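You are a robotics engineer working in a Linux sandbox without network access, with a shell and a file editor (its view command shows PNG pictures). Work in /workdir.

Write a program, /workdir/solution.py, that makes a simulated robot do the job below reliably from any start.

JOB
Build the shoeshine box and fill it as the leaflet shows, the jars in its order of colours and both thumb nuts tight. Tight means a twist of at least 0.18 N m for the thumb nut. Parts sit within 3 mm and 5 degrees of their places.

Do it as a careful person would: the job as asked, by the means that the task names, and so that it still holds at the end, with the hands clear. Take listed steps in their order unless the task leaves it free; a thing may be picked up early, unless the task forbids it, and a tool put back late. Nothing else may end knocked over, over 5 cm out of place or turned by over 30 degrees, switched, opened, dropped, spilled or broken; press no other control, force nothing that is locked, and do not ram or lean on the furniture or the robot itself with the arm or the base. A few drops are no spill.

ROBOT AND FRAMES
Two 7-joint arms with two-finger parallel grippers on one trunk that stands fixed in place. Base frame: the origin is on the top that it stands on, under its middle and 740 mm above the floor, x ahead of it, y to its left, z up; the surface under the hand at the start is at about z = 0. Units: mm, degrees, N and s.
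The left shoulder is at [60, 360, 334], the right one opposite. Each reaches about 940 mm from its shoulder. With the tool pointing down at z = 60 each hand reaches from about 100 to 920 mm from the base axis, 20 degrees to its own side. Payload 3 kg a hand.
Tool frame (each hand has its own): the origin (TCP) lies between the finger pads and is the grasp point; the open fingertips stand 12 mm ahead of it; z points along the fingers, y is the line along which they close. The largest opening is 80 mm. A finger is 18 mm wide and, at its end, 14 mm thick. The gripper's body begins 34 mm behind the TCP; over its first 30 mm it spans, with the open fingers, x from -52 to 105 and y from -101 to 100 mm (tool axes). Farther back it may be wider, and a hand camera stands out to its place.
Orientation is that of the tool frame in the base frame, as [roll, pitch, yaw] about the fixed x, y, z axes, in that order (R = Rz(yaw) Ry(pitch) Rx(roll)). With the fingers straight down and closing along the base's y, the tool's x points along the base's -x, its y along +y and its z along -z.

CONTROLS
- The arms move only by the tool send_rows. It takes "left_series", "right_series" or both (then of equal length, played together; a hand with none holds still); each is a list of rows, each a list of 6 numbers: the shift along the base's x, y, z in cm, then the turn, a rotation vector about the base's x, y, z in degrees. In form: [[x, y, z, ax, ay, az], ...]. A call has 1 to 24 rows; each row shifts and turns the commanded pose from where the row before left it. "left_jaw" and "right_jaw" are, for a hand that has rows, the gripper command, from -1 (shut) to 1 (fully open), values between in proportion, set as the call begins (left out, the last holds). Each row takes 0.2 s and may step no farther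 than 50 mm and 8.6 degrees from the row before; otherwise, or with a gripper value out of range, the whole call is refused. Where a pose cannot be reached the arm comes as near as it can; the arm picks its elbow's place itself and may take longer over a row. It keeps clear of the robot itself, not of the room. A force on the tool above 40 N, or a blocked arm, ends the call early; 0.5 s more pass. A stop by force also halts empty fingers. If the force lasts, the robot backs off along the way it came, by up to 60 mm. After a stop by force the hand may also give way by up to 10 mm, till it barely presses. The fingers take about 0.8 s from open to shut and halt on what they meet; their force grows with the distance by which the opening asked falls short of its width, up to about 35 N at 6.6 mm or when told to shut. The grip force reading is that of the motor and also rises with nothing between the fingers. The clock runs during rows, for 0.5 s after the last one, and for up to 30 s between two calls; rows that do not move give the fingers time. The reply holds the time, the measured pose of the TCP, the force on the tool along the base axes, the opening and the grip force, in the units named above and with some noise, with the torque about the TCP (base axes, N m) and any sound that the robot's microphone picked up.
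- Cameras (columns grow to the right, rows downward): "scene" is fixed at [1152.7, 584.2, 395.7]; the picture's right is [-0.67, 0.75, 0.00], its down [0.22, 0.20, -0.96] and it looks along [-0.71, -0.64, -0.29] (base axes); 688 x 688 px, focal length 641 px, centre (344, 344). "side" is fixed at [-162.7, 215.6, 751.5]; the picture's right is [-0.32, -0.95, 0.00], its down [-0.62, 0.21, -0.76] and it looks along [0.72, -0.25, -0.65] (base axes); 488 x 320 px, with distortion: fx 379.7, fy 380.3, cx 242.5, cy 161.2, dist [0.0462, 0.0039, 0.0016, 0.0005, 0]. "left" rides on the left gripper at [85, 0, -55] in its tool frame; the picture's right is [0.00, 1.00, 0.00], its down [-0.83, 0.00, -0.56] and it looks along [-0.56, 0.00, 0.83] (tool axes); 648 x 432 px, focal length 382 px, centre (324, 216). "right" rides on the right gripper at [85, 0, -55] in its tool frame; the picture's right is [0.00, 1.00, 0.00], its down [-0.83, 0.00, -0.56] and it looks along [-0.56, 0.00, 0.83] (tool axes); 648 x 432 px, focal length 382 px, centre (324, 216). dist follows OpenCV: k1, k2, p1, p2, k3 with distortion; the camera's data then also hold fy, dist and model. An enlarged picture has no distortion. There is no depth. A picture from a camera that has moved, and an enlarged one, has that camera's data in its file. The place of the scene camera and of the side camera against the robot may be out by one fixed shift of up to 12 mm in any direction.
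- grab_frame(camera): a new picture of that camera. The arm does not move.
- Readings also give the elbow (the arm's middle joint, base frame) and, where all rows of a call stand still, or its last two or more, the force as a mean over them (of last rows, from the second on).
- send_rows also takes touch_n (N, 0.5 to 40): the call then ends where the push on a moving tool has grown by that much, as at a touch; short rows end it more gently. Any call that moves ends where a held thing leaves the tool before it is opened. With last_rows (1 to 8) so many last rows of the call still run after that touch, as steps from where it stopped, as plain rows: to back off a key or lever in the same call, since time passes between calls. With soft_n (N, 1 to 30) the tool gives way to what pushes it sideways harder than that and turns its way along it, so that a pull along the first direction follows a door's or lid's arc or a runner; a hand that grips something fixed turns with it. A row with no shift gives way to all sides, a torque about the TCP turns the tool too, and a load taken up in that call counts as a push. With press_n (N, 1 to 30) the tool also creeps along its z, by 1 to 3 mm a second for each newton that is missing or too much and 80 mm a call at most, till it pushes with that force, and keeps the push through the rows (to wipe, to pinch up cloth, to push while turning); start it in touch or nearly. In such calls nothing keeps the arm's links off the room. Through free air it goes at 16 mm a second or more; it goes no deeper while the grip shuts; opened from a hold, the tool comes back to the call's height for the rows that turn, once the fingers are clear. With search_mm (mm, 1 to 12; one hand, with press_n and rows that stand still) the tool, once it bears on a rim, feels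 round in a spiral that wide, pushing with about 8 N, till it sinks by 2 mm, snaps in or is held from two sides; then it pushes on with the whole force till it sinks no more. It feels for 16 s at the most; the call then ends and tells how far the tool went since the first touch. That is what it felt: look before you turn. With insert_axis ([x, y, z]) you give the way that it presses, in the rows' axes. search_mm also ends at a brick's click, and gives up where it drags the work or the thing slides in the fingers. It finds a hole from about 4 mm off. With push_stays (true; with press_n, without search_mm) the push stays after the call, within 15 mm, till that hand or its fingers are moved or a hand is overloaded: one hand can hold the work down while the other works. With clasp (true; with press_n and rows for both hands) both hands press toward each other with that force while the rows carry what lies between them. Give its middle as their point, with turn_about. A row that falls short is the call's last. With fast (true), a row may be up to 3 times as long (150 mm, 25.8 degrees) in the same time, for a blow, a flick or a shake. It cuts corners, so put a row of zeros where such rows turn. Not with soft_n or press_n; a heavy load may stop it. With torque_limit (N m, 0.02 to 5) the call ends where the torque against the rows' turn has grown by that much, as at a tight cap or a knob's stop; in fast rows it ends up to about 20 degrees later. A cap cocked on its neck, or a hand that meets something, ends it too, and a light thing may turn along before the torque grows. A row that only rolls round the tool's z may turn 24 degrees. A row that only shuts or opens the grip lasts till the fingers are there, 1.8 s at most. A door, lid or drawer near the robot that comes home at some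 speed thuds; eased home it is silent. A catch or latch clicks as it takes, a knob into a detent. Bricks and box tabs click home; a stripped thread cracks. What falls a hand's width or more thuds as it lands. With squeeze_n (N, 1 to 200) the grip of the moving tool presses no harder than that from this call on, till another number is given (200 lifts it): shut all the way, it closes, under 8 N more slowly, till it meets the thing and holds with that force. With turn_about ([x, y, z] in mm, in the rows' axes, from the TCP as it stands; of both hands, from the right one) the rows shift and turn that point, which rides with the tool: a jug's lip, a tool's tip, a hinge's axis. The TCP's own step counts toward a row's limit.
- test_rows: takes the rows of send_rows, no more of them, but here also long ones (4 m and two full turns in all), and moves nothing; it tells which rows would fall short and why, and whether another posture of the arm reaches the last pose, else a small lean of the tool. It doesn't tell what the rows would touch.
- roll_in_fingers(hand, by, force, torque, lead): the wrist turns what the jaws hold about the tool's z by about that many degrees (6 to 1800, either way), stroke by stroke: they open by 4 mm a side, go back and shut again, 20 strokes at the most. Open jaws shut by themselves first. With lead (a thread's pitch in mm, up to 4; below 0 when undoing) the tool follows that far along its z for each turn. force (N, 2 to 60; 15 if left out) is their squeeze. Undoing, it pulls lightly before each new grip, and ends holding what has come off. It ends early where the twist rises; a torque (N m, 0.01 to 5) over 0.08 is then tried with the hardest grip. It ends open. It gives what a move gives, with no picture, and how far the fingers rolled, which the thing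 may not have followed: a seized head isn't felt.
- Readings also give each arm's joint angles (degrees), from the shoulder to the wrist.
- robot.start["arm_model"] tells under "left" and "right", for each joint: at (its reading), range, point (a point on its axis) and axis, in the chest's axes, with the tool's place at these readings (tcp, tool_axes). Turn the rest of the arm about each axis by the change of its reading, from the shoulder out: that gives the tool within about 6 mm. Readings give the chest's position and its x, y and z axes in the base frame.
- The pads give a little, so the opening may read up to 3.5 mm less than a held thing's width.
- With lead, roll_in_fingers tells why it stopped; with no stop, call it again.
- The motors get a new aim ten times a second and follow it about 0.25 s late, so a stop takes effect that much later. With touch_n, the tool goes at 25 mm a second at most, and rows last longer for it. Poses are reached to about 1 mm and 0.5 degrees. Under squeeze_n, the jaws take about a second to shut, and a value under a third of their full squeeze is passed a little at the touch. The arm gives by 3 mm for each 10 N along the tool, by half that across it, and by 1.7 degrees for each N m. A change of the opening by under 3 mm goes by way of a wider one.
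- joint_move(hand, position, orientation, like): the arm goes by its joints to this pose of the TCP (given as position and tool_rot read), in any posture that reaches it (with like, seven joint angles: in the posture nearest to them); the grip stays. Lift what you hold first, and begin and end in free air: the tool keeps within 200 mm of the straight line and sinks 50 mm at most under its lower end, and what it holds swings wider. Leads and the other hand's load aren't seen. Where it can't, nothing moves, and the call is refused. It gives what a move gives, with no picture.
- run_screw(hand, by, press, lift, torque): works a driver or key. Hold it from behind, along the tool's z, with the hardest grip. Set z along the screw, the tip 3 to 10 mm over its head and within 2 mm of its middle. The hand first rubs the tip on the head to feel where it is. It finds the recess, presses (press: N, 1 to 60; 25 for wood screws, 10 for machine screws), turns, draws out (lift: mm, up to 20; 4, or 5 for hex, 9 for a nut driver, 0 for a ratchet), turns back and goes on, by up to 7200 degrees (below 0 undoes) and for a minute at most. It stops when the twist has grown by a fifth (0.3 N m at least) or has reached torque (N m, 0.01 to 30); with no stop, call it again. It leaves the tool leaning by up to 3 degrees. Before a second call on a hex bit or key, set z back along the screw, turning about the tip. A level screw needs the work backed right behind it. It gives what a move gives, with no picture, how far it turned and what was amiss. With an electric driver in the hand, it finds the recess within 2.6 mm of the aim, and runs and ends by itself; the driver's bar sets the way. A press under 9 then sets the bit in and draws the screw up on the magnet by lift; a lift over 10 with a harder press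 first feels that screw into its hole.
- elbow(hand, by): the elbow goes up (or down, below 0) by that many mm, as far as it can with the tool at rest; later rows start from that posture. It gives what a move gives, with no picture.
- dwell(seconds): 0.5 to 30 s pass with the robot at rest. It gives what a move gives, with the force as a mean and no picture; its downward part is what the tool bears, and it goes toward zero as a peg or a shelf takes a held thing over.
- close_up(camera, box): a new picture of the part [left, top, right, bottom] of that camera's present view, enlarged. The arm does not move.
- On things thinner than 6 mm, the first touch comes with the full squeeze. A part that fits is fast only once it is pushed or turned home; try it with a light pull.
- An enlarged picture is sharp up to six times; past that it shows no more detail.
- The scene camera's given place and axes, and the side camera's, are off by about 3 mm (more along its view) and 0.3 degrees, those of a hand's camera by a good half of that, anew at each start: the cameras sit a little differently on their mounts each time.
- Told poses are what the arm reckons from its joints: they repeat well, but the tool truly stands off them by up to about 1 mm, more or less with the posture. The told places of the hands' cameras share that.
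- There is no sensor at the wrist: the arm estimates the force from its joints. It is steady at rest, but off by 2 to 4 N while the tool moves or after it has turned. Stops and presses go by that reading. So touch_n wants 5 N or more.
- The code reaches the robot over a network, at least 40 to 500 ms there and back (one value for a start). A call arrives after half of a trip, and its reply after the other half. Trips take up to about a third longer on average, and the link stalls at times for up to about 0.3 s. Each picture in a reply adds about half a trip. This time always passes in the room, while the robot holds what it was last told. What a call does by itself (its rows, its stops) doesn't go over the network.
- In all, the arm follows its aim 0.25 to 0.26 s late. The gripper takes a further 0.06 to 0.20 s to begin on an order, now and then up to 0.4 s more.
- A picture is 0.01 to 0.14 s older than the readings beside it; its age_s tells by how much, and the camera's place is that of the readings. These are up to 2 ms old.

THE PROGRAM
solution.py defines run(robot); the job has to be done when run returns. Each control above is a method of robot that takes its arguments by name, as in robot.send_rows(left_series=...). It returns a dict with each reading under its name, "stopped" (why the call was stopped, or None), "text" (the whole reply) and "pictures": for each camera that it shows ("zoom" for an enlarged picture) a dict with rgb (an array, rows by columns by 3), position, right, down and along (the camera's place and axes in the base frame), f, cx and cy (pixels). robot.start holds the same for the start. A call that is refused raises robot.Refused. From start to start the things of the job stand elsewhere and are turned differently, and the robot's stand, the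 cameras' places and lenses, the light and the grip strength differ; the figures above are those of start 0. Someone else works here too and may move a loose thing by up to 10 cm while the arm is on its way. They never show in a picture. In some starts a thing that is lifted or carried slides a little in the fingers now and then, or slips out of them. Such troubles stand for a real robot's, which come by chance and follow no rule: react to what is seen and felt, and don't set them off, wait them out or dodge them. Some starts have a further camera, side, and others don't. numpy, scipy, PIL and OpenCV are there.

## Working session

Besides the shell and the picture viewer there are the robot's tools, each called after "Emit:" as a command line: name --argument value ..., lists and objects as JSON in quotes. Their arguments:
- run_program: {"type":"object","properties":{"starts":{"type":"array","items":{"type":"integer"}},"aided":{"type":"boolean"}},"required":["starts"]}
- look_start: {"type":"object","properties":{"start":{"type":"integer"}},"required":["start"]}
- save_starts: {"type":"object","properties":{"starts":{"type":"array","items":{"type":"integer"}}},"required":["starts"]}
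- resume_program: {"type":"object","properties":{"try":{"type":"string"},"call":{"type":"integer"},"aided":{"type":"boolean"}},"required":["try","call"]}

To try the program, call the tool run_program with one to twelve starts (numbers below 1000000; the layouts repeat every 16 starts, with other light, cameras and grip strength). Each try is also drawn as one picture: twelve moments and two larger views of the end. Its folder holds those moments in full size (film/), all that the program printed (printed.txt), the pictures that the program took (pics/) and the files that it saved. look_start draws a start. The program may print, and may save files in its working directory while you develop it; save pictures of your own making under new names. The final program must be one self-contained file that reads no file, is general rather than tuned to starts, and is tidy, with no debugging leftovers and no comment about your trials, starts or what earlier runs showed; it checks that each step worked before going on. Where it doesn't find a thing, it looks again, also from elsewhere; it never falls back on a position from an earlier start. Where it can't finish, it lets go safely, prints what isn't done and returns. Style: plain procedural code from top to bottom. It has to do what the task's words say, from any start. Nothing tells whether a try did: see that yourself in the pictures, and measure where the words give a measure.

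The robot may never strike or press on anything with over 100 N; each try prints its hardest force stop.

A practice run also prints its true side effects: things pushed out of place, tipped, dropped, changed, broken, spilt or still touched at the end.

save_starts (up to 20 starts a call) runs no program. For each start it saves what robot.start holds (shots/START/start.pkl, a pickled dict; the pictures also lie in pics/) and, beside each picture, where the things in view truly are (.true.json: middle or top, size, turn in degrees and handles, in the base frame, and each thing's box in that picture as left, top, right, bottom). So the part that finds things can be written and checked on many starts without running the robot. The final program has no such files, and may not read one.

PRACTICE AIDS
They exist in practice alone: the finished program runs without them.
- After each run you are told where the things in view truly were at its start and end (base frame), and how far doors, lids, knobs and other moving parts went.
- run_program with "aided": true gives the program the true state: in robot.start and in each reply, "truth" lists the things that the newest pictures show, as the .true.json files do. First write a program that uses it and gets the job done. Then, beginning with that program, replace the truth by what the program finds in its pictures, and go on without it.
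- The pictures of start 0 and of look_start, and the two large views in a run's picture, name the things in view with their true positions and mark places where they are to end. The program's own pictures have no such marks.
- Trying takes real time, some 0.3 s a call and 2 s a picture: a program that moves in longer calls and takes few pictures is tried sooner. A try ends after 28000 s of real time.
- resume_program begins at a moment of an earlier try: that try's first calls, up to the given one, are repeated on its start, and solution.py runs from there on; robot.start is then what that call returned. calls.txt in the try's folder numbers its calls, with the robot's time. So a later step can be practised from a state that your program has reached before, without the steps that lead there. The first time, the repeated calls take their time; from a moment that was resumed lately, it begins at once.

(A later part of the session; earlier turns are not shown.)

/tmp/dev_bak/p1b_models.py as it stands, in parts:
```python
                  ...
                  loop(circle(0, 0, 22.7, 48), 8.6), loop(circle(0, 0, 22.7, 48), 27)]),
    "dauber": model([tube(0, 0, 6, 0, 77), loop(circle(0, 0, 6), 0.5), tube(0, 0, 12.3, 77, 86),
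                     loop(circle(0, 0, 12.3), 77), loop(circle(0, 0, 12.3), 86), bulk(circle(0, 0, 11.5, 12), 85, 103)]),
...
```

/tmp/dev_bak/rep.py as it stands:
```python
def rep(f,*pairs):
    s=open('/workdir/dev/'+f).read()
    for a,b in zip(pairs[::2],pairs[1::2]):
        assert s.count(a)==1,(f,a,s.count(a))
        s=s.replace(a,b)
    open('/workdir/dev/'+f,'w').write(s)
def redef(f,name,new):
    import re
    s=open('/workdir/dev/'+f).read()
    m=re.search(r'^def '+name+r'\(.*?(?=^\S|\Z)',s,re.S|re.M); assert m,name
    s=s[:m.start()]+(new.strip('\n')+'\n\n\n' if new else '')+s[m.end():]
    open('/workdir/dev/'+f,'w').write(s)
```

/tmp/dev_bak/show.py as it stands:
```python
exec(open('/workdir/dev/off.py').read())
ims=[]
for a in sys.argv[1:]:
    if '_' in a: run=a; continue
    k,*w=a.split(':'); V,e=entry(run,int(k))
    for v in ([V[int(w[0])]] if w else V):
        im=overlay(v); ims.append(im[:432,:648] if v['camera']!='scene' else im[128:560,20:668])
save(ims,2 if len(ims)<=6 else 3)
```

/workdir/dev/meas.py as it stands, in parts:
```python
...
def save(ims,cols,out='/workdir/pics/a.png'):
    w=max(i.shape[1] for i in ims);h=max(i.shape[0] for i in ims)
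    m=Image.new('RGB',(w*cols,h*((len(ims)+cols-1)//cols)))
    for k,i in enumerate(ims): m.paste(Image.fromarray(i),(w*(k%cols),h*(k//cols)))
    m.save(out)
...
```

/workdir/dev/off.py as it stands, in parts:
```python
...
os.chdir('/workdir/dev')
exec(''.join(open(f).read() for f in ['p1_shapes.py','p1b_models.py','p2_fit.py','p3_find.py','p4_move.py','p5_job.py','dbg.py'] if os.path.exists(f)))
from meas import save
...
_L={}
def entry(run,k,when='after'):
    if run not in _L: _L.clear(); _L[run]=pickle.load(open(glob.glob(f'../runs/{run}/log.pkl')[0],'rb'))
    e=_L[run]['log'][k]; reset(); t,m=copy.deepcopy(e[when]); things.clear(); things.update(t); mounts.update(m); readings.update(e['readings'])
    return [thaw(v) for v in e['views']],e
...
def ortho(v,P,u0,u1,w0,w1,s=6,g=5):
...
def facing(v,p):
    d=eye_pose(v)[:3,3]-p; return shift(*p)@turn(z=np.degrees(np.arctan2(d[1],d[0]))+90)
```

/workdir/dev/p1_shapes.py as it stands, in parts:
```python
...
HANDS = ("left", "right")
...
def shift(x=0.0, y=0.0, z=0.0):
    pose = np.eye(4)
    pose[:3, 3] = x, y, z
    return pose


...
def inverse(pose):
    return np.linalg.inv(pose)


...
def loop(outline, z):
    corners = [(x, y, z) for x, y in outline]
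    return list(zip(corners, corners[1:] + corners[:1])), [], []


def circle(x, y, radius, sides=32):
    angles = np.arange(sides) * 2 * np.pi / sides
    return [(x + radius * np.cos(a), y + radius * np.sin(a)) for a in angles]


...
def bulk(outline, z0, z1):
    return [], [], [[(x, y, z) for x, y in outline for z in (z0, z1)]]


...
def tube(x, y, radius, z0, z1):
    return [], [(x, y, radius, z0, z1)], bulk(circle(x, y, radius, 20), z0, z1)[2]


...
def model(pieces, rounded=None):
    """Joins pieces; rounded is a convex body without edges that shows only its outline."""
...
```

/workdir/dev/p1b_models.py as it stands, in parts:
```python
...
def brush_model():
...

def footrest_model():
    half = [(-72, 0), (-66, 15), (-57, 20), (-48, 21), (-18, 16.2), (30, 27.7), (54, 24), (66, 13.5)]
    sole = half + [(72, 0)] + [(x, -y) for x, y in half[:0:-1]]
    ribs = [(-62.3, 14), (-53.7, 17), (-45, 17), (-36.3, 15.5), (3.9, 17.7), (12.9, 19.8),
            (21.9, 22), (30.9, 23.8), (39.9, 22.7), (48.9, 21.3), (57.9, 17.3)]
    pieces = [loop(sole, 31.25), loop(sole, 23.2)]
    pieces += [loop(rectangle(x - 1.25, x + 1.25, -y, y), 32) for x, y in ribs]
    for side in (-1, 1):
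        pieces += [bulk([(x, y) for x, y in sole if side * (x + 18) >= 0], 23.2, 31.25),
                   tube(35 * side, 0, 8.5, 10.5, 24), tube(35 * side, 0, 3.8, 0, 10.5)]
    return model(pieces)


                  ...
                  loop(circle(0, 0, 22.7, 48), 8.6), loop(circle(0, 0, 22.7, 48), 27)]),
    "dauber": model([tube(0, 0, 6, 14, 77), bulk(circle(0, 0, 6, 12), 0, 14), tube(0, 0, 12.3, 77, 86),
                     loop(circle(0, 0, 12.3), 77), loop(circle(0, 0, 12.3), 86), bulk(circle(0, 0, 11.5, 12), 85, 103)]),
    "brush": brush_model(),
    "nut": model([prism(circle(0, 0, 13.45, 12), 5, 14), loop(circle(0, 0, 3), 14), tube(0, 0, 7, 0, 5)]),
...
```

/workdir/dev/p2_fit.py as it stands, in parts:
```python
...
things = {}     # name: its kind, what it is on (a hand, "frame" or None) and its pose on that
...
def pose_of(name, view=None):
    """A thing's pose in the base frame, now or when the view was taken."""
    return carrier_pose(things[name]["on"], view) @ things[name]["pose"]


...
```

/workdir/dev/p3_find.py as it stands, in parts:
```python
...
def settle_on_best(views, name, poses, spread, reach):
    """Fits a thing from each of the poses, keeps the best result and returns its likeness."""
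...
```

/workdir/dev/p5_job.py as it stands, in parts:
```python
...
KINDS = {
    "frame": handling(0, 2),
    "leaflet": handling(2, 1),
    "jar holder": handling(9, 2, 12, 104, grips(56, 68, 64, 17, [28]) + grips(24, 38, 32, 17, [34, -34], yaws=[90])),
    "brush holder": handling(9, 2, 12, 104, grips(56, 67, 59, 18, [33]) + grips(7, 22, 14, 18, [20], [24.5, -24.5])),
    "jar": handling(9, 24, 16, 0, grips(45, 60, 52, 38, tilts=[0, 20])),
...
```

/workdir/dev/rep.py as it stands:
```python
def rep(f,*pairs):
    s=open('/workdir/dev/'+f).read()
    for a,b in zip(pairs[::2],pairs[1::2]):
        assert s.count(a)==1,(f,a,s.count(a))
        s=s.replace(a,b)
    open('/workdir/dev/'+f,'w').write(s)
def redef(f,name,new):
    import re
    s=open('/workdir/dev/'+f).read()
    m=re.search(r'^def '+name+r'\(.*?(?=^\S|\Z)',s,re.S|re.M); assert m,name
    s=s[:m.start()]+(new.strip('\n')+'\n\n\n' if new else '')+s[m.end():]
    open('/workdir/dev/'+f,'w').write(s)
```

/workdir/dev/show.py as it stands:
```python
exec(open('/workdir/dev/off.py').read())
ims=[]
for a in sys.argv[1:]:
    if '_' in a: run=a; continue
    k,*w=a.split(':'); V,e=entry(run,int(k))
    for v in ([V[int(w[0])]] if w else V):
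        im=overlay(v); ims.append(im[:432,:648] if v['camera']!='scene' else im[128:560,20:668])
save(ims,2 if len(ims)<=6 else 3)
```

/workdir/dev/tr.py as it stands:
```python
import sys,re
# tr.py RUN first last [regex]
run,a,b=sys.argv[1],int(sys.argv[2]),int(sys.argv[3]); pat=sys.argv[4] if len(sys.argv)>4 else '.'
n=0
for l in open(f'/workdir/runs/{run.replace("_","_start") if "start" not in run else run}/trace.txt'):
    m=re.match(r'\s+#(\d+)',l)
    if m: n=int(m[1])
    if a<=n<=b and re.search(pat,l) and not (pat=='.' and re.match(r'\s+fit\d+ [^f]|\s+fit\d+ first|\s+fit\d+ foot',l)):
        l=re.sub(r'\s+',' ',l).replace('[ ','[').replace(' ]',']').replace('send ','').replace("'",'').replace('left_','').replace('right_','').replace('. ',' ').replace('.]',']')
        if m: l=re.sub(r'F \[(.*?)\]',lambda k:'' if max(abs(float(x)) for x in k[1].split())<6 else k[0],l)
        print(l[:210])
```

View /workdir/pics/a.png

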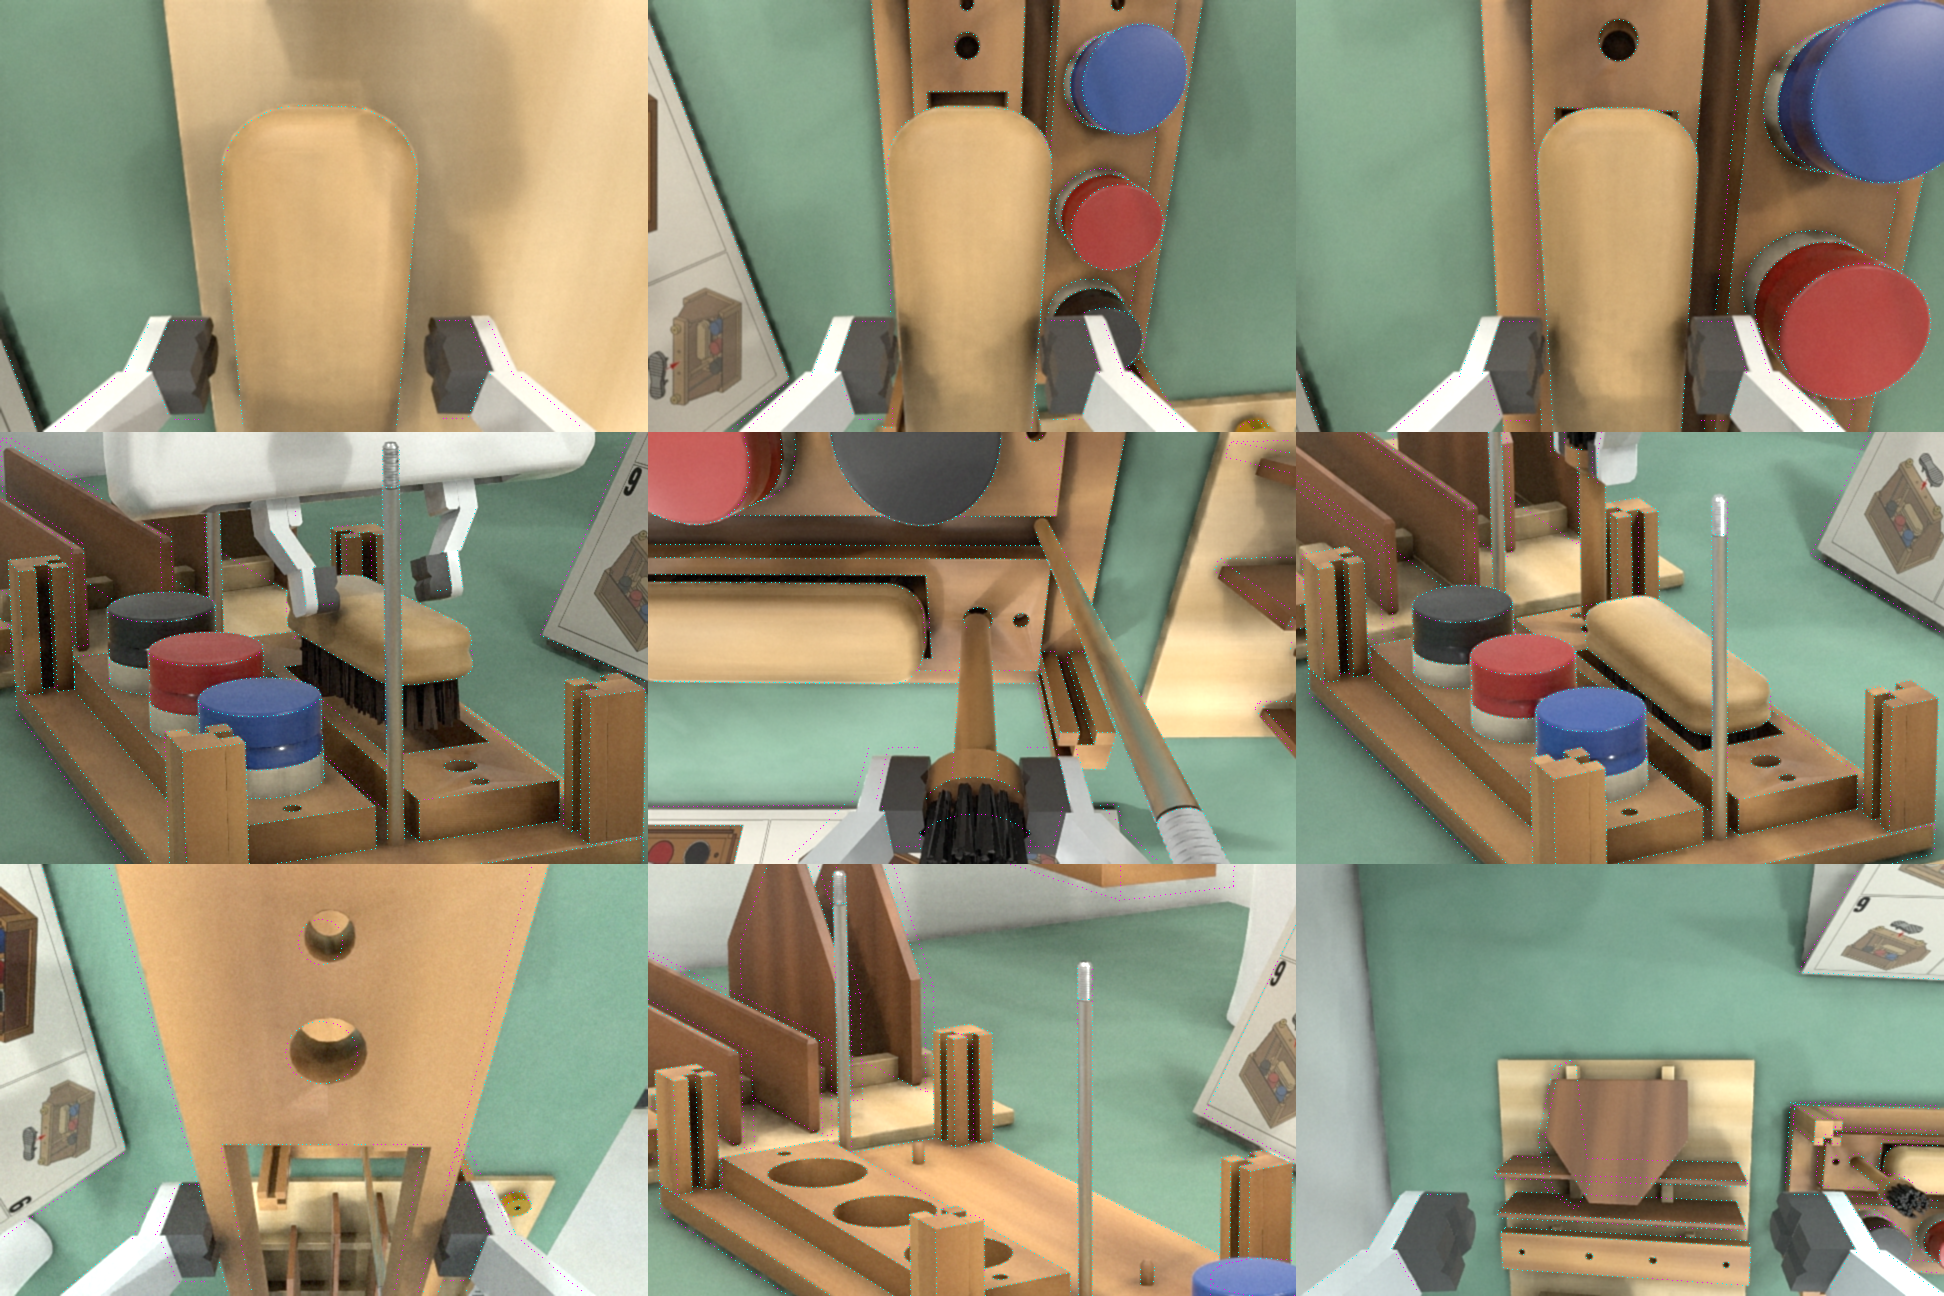

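```bash
cd /workdir/dev; export OMP_NUM_THREADS=1 OPENBLAS_NUM_THREADS=1; python3 tr.py 014_21 343 360 'best|fit|>|touch_n|jaw'; python3 tr.py 014_21 360 999 'stopped in row .* [a-su-z]' | head -3; echo; python3 tr.py 014_25 280 295 'best|fit|>|touch_n|jaw'; echo;  python3 tr.py 014_20 340 999 '>|-5[0-9][0-9]|-6[0-9][0-9]|F \[ *-?[0-9][0-9]' | head -30
```

```text
 #343 528s r21 {touch_n: 10} [427.7 -126.5 108] [-179.9 -34.1 -90.7]  w 5.5 stopped in row 3 (right hand) touch 
 fit164 frame d[0.1 0.1 0.5 0 0.1 -0] s0.12 [0.73, 0.82] 
 best165 first side panel on right L=0.62 d[1.3 -0.6 -0.4 -0.4 -0.4 0.2] at [429 -93 75] lean 1 
 fit166 first side panel d[-1 0 0.1 -0.2 0.2 -0.1] s0.65 [0.74, 0.78]; frame d[-0 0 0 0 0 0] s0.12 [0.72, 0.82] 
 > measure(right,first side panel)=0.62 
 #349 534s r24 {touch_n: 10} [427.6 -126.6 108] [-179.1 -34.1 -91.1]  w 5.5 stopped in row 6 (right hand) touch 
 #350 535s r21 {touch_n: 10} [427.6 -127.1 106.7] [-179.3 -33.7 -91]  w 5.5 stopped in row 3 (right hand) touch 
 fit167 frame d[0.1 -0.1 0.5 0 0.1 -0] s0.12 [0.75, 0.82] 
 best168 first side panel on right L=0.64 d[-0.2 0.4 1.2 0.2 0.9 -0] at [430 -91 76] lean 1 
 fit169 first side panel d[-0.3 0.1 0.1 0.1 0 -0] s0.67 [0.78, 0.78]; frame d[0 0 0 0 -0 0] s0.12 [0.73, 0.82] 
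 > measure(right,first side panel)=0.64 
 #355 541s r24 {touch_n: 10} [427.1 -126.6 108.4] [-179.1 -35.2 -91]  w 5.5 stopped in row 6 (right hand) touch 
 #356 546s r22 {touch_n: 10} [427.1 -126.2 58] [-178.8 -36 -91.1]  w 5.5 stopped in row 22 (right hand) touch 
 > put(right,first side panel)=True 
 #357 548s r2 {jaw: -0.76} [427.1 -126.2 58] [-178.8 -36 -91.1]  w 9.2 
 fit170 frame d[0 -0.2 0.4 0.1 0 -0.1] s0.12 [0.74, 0.8] 
 best171 first side panel on frame L=0.79 d[-0.9 0.5 1.8 0.4 1.7 0.1] at [429 -92 17] lean 2 
 fit172 first side panel d[0.3 1 -0 0.7 -0.3 -0.1] s1.14 [0.83, 0.55]; frame d[0.1 0.2 0.2 -0.2 0 0.1] s0.12 [0.78, 0.8] 
 > measure(right,first side panel)=0.79 
 > sits(first side panel)=False[0.3 1.1 2.1 1.3 1.2 0.1] 
 > plan right grip 0 in 0.1s 
 #366 560s r15 {touch_n: 10} [428.7 -129.9 67.3] [-179.7 -19.3 -90.5]  w 24.1 stopped in row 15 (right hand) touch 
 #380 585s r12 {touch_n: 10} [429.3 -122.3 67.4] [-179.4 -20.3 -90.8]  w 24.4 stopped in row 12 (right hand) touch 
 #396 610s r2 {jaw: -1.0} [428.6 -128.7 66.9] [-179.2 -20 -91]  w 9.2 stops so far: 1, the hardest at 40 N stopped in row 1 (right hand): the force on the tool passed its limit at 40 N (the readings are from af

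 fit142 frame d[0.1 -0.3 -1.5 -0.3 -0 -0] s0.13 [0.78, 0.82] 
 best143 first end panel on right L=0.83 d[0.3 0.1 -0.5 0.3 -0.1 -0.2] at [487 36 75] lean 0 
 fit144 first end panel d[-0.1 -0 0 -0 0.1 0] s0.22 [0.72, 0.83]; frame d[0 -0.1 -0.1 -0 -0 0] s0.13 [0.77, 0.82] 
 > measure(right,first end panel)=0.83 
 #290 539s r24 {touch_n: 10} [470.1 37.2 134.3] [179.4 0.3 179.3]  w 5.4 
 #291 540s r1 {touch_n: 10} [470.2 37.6 134.2] [179.5 0.3 179.3] F [-1.3 -1.4 7.2] w 5.4 
 > put(right,first end panel)=True 
 #292 542s r2 {jaw: -0.65} [470.1 37.5 134.2] [179.5 0.3 179.3]  w 14.4 
 fit145 frame d[-0.2 -0.2 -1.6 -0.3 -0.1 0.1] s0.12 [0.82, 0.81] 
 best146 first end panel on frame L=0.75 d[0.8 2 -1.1 0.9 -0.3 -0.4] at [487 35 12] lean 1 
 fit147 first end panel d[0.3 0.2 -0.2 0 -0.2 -0] s0.24 [0.81, 0.83]; frame d[-0 -0 -0 -0.1 0.1 -0] s0.12 [0.82, 0.81] 
 > measure(right,first end panel)=0.78 
 > sits(first end panel)=False[1.3 1.8 -0.7 0.9 -0.6 -0.8] 
 > plan right grip 0 in 0.0s 

 #342 624s r11 {jaw: 1.0} [451.1 -539 326.9] [170.5 -41.9 -173.9]  w 79.6 
 #343 625s r1 [451.1 -539.4 315.5] [170.7 -41.9 -174.4]  w 79.6 
 > locate(second end panel)=True 
 > plan left grip 0 in 0.1s 
 > take(left,second end panel)=False 
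 > locate(second end panel)=True 
 > plan left grip 0 in 0.0s 
 > take(left,second end panel)=True 
 > measure(left,second end panel)=0.75 
 > measure(left,second end panel)=0.62 
 > put(left,second end panel)=True 
 > measure(left,second end panel)=0.71 
 > sits(second end panel)=True[-0.6 0 0.2 -0.1 0.1 -0.1] 
 > plan right grip 0 in 0.1s 
 > take(right,first side panel)=False 
 > locate(first side panel)=True 
 > plan right grip 0 in 0.1s 
 > take(right,first side panel)=False 
 > locate(first side panel)=True 
 > plan right grip 0 in 0.1s 
 > take(right,first side panel)=False 
 > locate(first side panel)=True 
 > plan right grip 0 in 0.1s 
 > take(right,first side panel)=False 
 > locate(first side panel)=True 
 > plan right grip 0 in 0.1s 
 > take(right,first side panel)=False 
 > locate(first side panel)=True 
```

```bash
cd /workdir/dev; export OMP_NUM_THREADS=1 OPENBLAS_NUM_THREADS=1; python3 tr.py 014_21 312 340 | cut -c1-150; python3 show.py 014_start21 157 160 172 014_start25 147
```

```text
 #312 485s r6 [457.6 -438.6 83] [-179.2 -19.7 -90.3]  w 5.5 
 > take(right,first side panel)=True 
 #313 489s r15 [427 -126.8 196.9] [-179.5 -19.9 -90.5]  w 5.5 
 fit146 frame d[0.5 -1.1 -1.1 -0.3 -0.3 0.2] s0.12 [0.6, 0.79] 
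 best147 first side panel on right L=0.78 d[2.5 0.3 3.8 -0.4 -0.2 0.2] at [428 -95 152] lean 0 
 > measure(right,first side panel)=0.78 
 #316 494s r10 [429.8 -125.4 119.7] [-179.3 -19.4 -90.9]  w 5.5 
 fit149 frame d[-0.8 1.2 -0 -0 -0 -0.4] s0.10 [0.78, 0.82] 
 best150 first side panel on right L=0.74 d[-1.5 0 1.8 -0.2 -0.6 -0.4] at [431 -92 76] lean 0 
 > measure(right,first side panel)=0.75 
 #319 496s r1 [427.6 -126.8 115.2] [-179.3 -19.5 -90.9]  w 5.5 
 #320 499s r24 {touch_n: 10} [427.3 -129.6 93.3] [-179.7 -19.1 -90.8]  w 5.5 stopped in row 11 (right hand) touch 
 #321 501s r16 {touch_n: 10} [427.6 -130.3 86.6] [-179.9 -18.3 -90.6]  w 5.5 stopped in row 6 (right hand) touch 
 #322 503s r6 [427.5 -126.6 120] [-179.4 -20.2 -90.9]  w 5.5 
 fit152 frame d[0.1 0.2 0.3 0.1 0.2 -0.1] s0.10 [0.84, 0.81] 
 best153 first side panel on right L=0.75 d[-4.7 0.2 5.9 -0.2 8.4 0] at [429 -89 82] lean 8 
 > measure(right,first side panel)=0.72 
 #325 506s r2 [426.8 -125.4 119.7] [-179.4 -28.2 -90.7]  w 5.5 
 fit155 frame d[0.3 -0.3 0.3 0.1 0.2 -0] s0.11 [0.77, 0.82] 
 best156 first side panel on right L=0.74 d[0.6 -0.2 -1.5 -0.2 -1 0.1] at [428 -94 75] lean 1 
 > measure(right,first side panel)=0.73 
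 #328 508s r1 [428.5 -125.8 115.8] [-179.3 -26.7 -91.2]  w 5.5 
 #329 509s r1 [427.6 -126 116.9] [-179.3 -26.9 -91]  w 5.5 
 #330 513s r24 {touch_n: 10} [427.3 -125.9 83] [-179.3 -24.5 -90.9]  w 5.5 stopped in row 17 (right hand) touch 
 #331 514s r11 {touch_n: 10} [427.2 -125.6 78.6] [-179.3 -22.9 -90.8]  w 5.5 stopped in row 5 (right hand) touch 
 #332 516s r7 [428.3 -125.5 120.2] [-179.4 -27.3 -91]  w 5.5 
 fit158 frame d[-0 0.2 0.2 0.1 0.2 0] s0.11 [0.78, 0.81] 
 best159 first side panel on right L=0.64 d[-5.8 -0 5.7 0.2 8.7 0] at [430 -87 82] lean 8 
 > measure(right,first side panel)=0.64 
 #335 520s r5 [427.2 -125.6 120] [-179.5 -35.8 -90.9]  w 5.5 
 fit161 frame d[0.3 -0.1 0.3 -0 0.1 0] s0.12 [0.73, 0.83] 
 best162 first side panel on right L=0.67 d[-0.7 -0 -0.4 -0 -0.6 -0] at [429 -92 76] lean 1 
 > measure(right,first side panel)=0.65 
 #338 522s r1 [427.2 -125.9 115.8] [-179.3 -35.3 -91.1]  w 5.5 
 #339 523s r1 [428 -126.3 116] [-179 -34.9 -90.7]  w 5.5 
 #340 524s r1 [427 -126.2 115.7] [-179.1 -34.9 -91.2]  w 5.5 
```

View /workdir/pics/a.png

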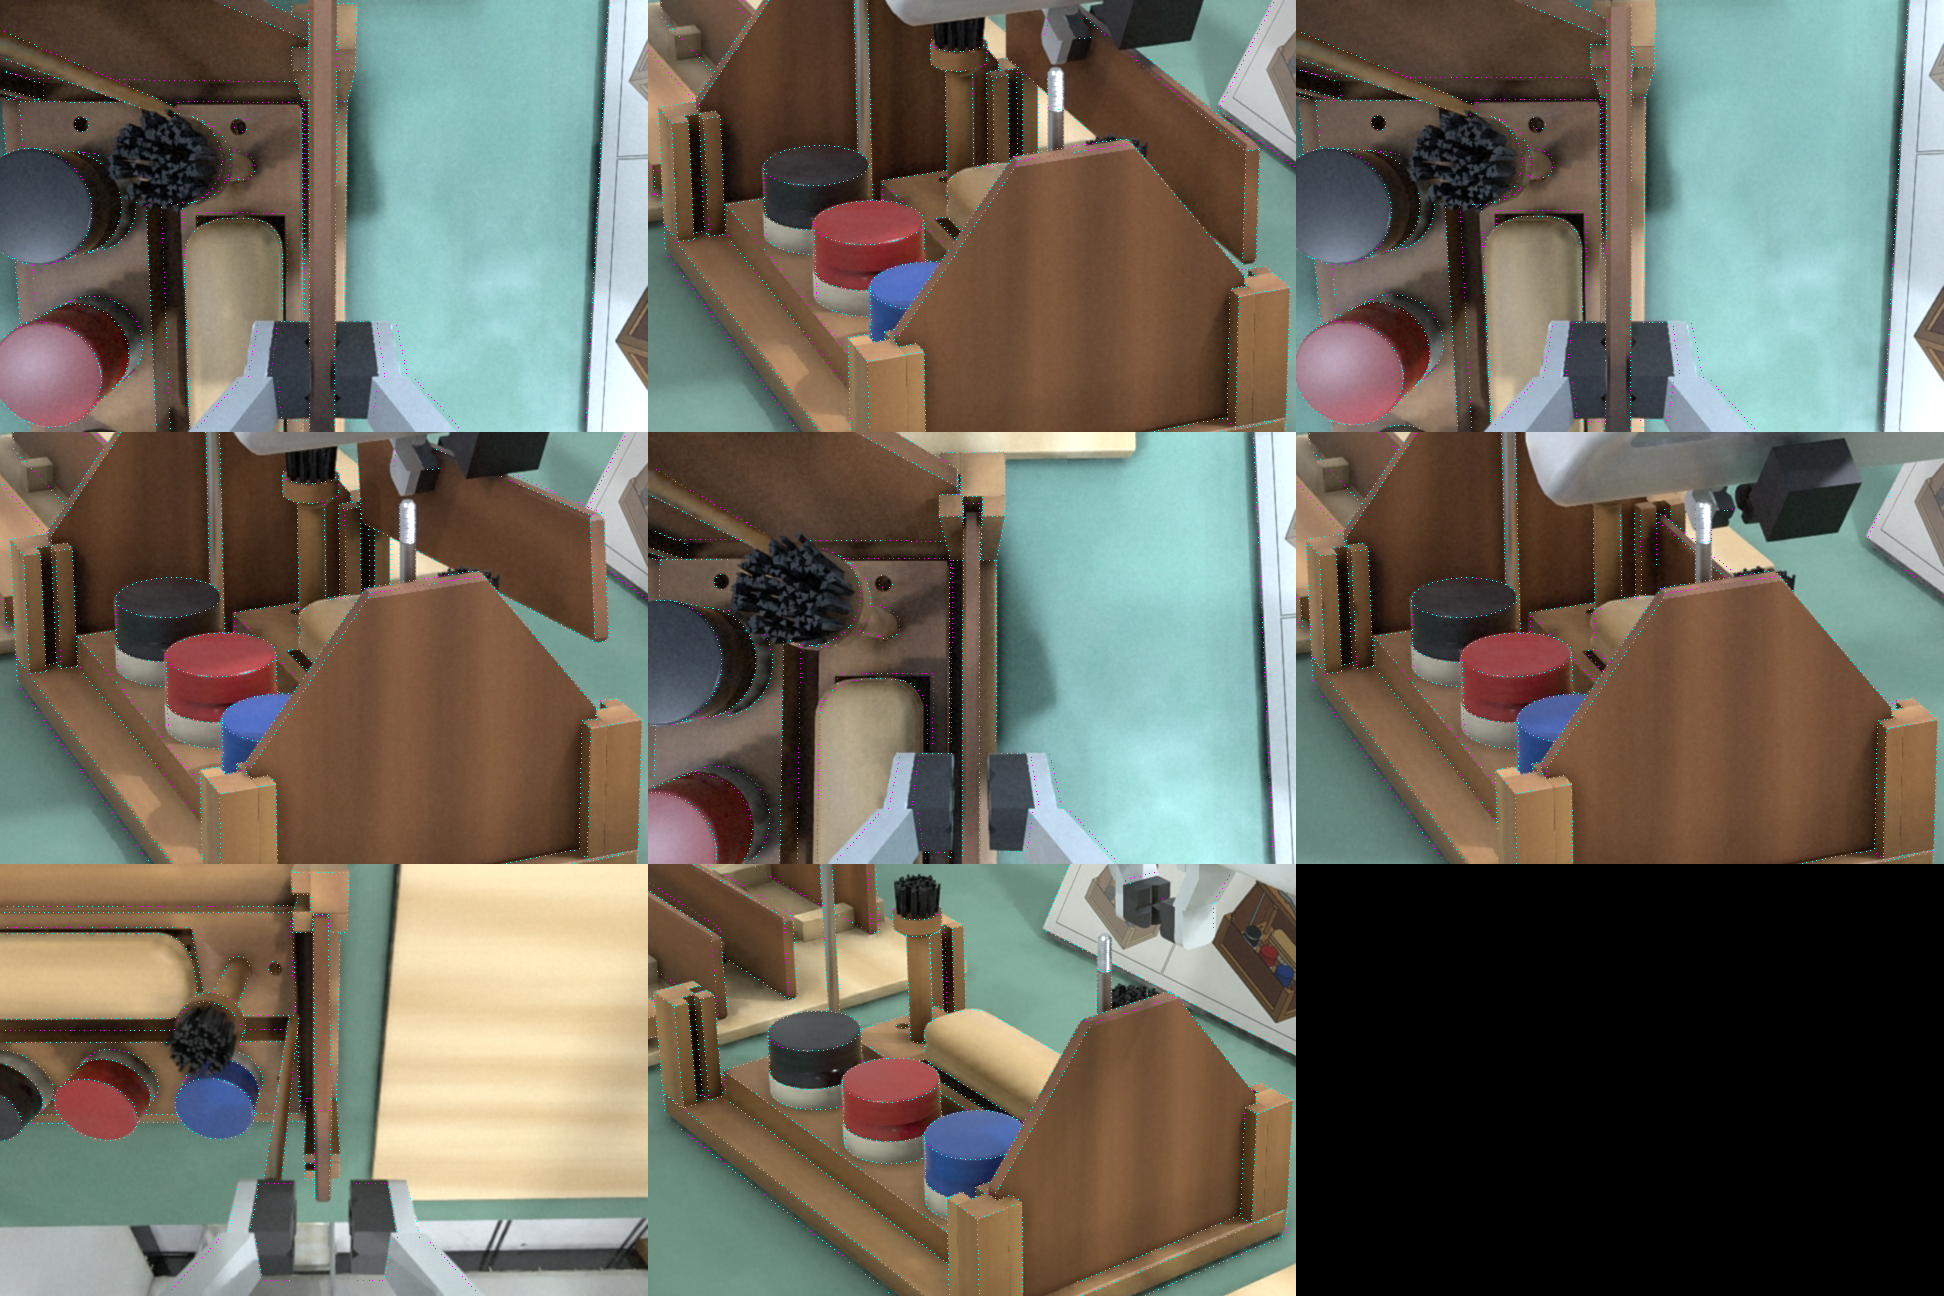

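```bash
cd /workdir/runs/014_start20; ls; sed -n '342,346p' calls.txt | cut -c1-300; cat printed.txt | cut -c1-300; python3 ../../dev/tr.py 014_20 0 999 '#.* r[0-9]' | awk '{print $5}' | sort -n | head -3; python3 ../../dev/tr.py 014_20 0 999 'F \[' | grep 'F \[' | head
```

```text
calls.txt
film
film.png
log.pkl
pics
printed.txt
solution.py
trace.txt
342 624.1 s send_rows
343 625.0 s send_rows
344 625.2 s grab_frame
345 625.5 s test_rows
346 627.6 s send_rows
last: ['first side panel'] #77 put(left,brush holder)=False; #85 locate(brush holder)=True; brush holder grip1; #90 take(left,brush holder)=False; #98 locate(brush holder)=True; brush holder grip1; #103 take(left,brush holder)=False; #111 locate(brush holder)=True; #119 take(left,brush holder)=False
-539.4
-460.5
-451.9
 #175 336s l9 {touch_n: 10} [513.7 -155 50.8] [-179.5 -19.1 164.1] F [-1.7 3.4 6.9] w 45.6 
 #265 495s l8 {touch_n: 10} [441.5 -172.3 98.8] [-179.5 -1.3 -0.8] F [-0.8 0.5 7.2] w 23.6 
 #286 531s l9 {touch_n: 10} [443.3 -2.3 100.1] [179.6 -0.9 59.6] F [-1.2 2.1 7] w 23.2 
```

View /workdir/runs/014_start20/film.png

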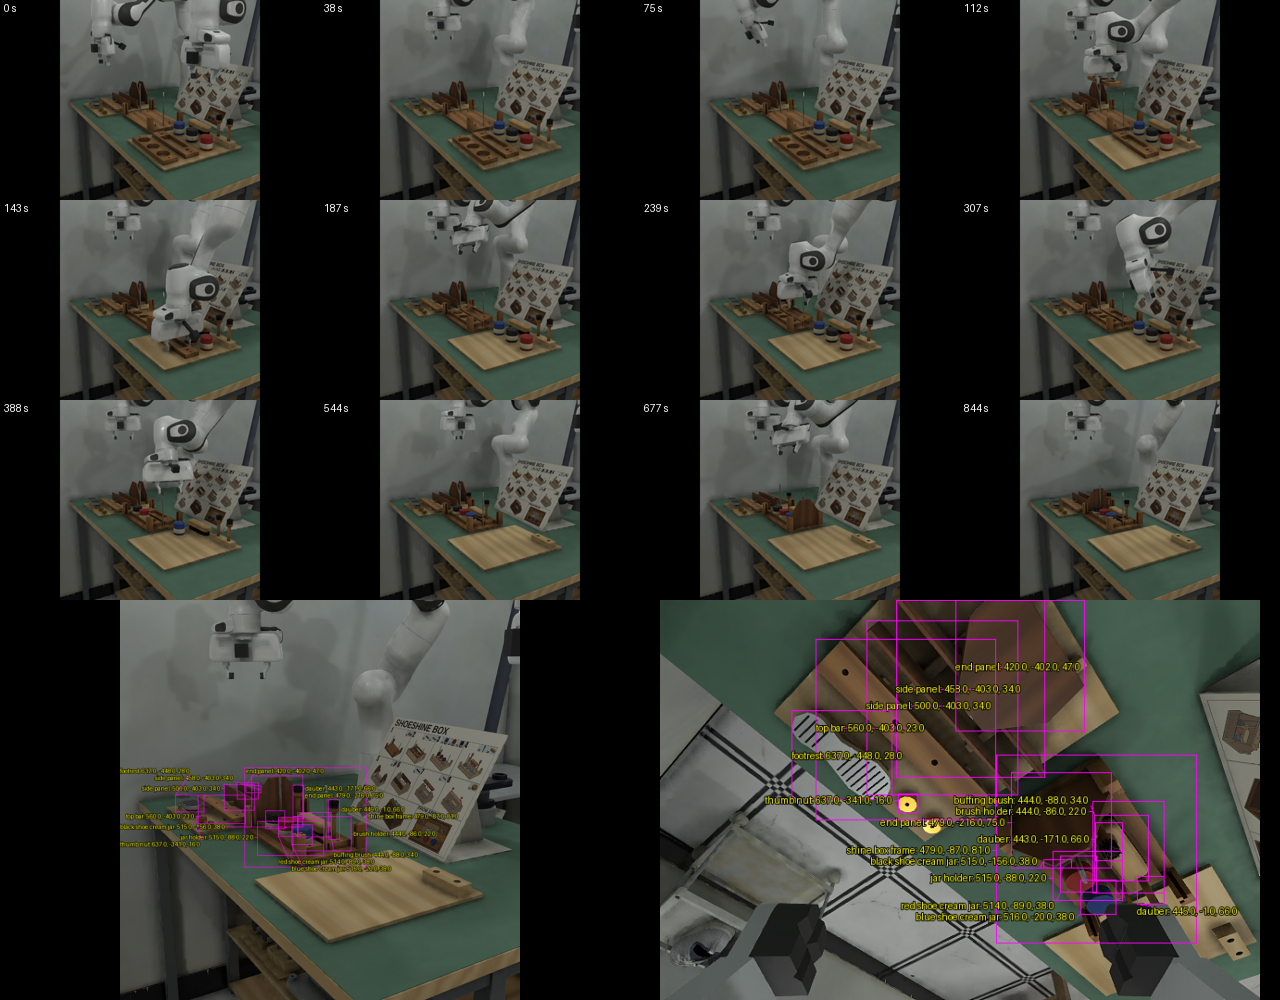

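```bash
cd /workdir/dev; export OMP_NUM_THREADS=1 OPENBLAS_NUM_THREADS=1; python3 - <<'E'
from rep import *
rep('p1b_models.py','''tube(0, 0, 6, 14, 77), bulk(circle(0, 0, 6, 12), 0, 14), tube(0, 0, 12.3, 77, 86),''','''tube(0, 0, 6, 0, 77), loop(circle(0, 0, 6), 0.5), tube(0, 0, 12.3, 77, 86),''')
E
cat > t_daub.py <<'E'
exec(open('off.py').read())
ims=[]
for run,k in (('014_start27',89),('014_start21',None),('014_start25',None)):
    entry(run,0); L=_L[run]['log']
    ks=[k for k,e in enumerate(L) if 'second dauber' in e.get('spreads',{})]
    if not ks: continue
    for k in (ks[0],ks[-1]):
        V,e=entry(run,k)
        for v in V:
            ims.append(ortho(v,facing(v,pose_of('second dauber')[:3,3]),-22,22,-10,125,5,5))
save(ims,8)
E
python3 t_daub.py
```

```text
(no output)
```

View /workdir/pics/a.png

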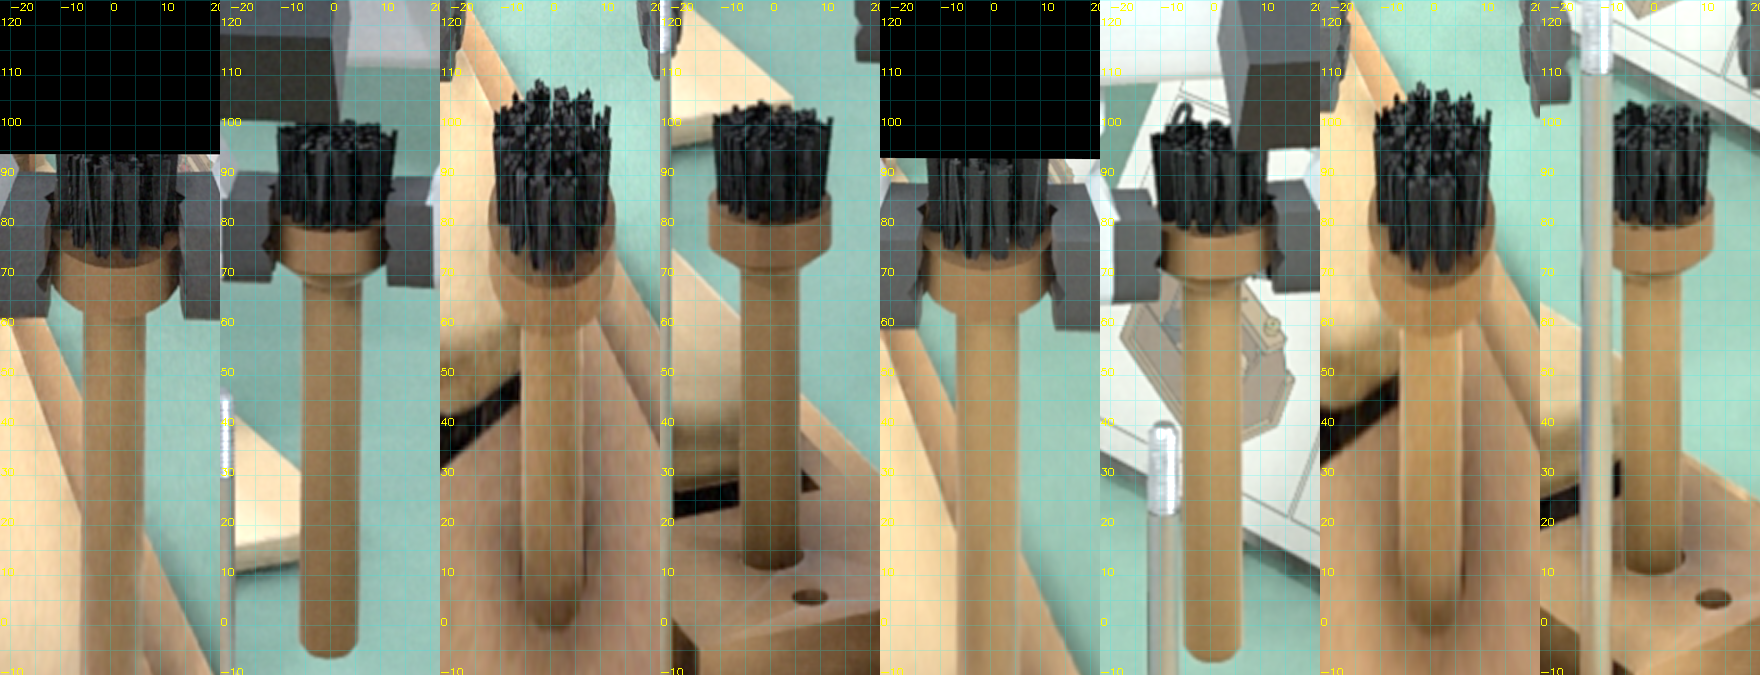

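```bash
cd /workdir/dev; export OMP_NUM_THREADS=1 OPENBLAS_NUM_THREADS=1; python3 - <<'E'
from rep import *
s=open('p1b_models.py').read()
a=s.index('    "dauber": model('); b=s.index('    "brush": brush_model()')
s=s[:a]+'    "dauber": dauber_model(),\n'+s[b:]
s=s.replace('def footrest_model','''def dauber_model():
    tuft = np.array([(x, y, z) for radius, z in ((10.5, 86.3), (11.8, 103.5)) for x, y in circle(0, 0, radius, 24)])
    return model([tube(0, 0, 6, 0, 77), loop(circle(0, 0, 6), 0.5), tube(0, 0, 12.3, 77, 86),
                  loop(circle(0, 0, 12.3), 77), ([], [], [tuft])], tuft)


def footrest_model''')
open('p1b_models.py','w').write(s)
E
cat > t_daub.py <<'E'
exec(open('off.py').read())
for run in ('014_start27','014_start19','014_start21','014_start25','013_start17'):
    entry(run,0); L=_L[run]['log']
    ks=[k for k,e in enumerate(L) if 'dauber' in e.get('name','')]
    out=[]
    for k in ks[:12]:
        V,e=entry(run,k,'before'); n=e['name']; p0=things[n]['pose']; r=[]
        if things[n]['on'] in HANDS:
            for dz in (0,8,-8):
                things[n]['pose']=p0=inverse(things[n].get('grip',{'pose':KINDS['dauber']['grips'][0]['pose']})['pose'])
                sc=settle_on_best(V,n,[pose_of(n)@shift(z=dz)],e['spread'],5); r.append(f"{sc:.2f}@{(inverse(p0)@things[n]['pose'])[2,3]:.0f}")
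            out.append('/'.join(r))
        else:
            sc=settle_on_best(V,n,e['poses'],e['spread'],e['reach']); out.append(f"[{sc:.2f} z{pose_of(n)[2,3]:.0f}]")
    print(run,*out)
E
python3 t_daub.py
```

```text
014_start27 [0.45 z9] [0.36 z7] [0.36 z5] [0.54 z13] 0.56@1/0.67@9/0.41@-10 0.59@1/0.62@9/0.40@-10 0.59@1/0.64@9/0.39@-10 0.57@2/0.63@10/0.40@-10 0.59@1/0.61@9/0.44@-10 0.62@1/0.64@9/0.42@-10 0.57@1/0.62@9/0.41@-10 0.63@1/0.61@10/0.37@-10
014_start19 [0.47 z9] [0.35 z9] [0.41 z5] [0.49 z10] 0.65@-0/0.65@8/0.57@-3 0.47@-1/0.56@8/0.39@-7 0.48@-1/0.56@8/0.44@-4 0.45@-1/0.57@8/0.38@-7 0.49@-1/0.58@8/0.41@-1 0.42@-1/0.57@8/0.45@-4 0.53@-1/0.57@8/0.44@-1 0.45@-1/0.56@9/0.40@-4
014_start21 [0.46 z9] [0.44 z10] [0.41 z11] [0.35 z12] 0.63@1/0.69@10/0.37@-9 0.52@1/0.64@9/0.43@-8 [0.48 z17] [0.32 z8] [0.35 z11] 0.57@-1/0.63@8/0.42@-10 0.53@-2/0.66@9/0.43@-7 0.56@-1/0.65@9/0.46@-7
014_start25 [0.45 z4] [0.40 z9] [0.40 z8] [0.43 z9] 0.58@1/0.64@10/0.40@-9 0.53@1/0.58@10/0.38@-8 0.56@1/0.58@10/0.44@-7 0.53@1/0.49@8/0.37@-6 0.64@2/0.48@10/0.40@-7 0.57@2/0.54@11/0.41@-7 [0.45 z15] [0.38 z9]
013_start17 [0.46 z7] [0.30 z8] [0.48 z0] [0.41 z8] 0.66@3/0.66@12/0.51@-8 0.37@4/0.62@12/0.47@-7 [0.60 z16] [0.46 z8] [0.41 z9] [0.47 z-1] [0.48 z3] [0.39 z9]
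```

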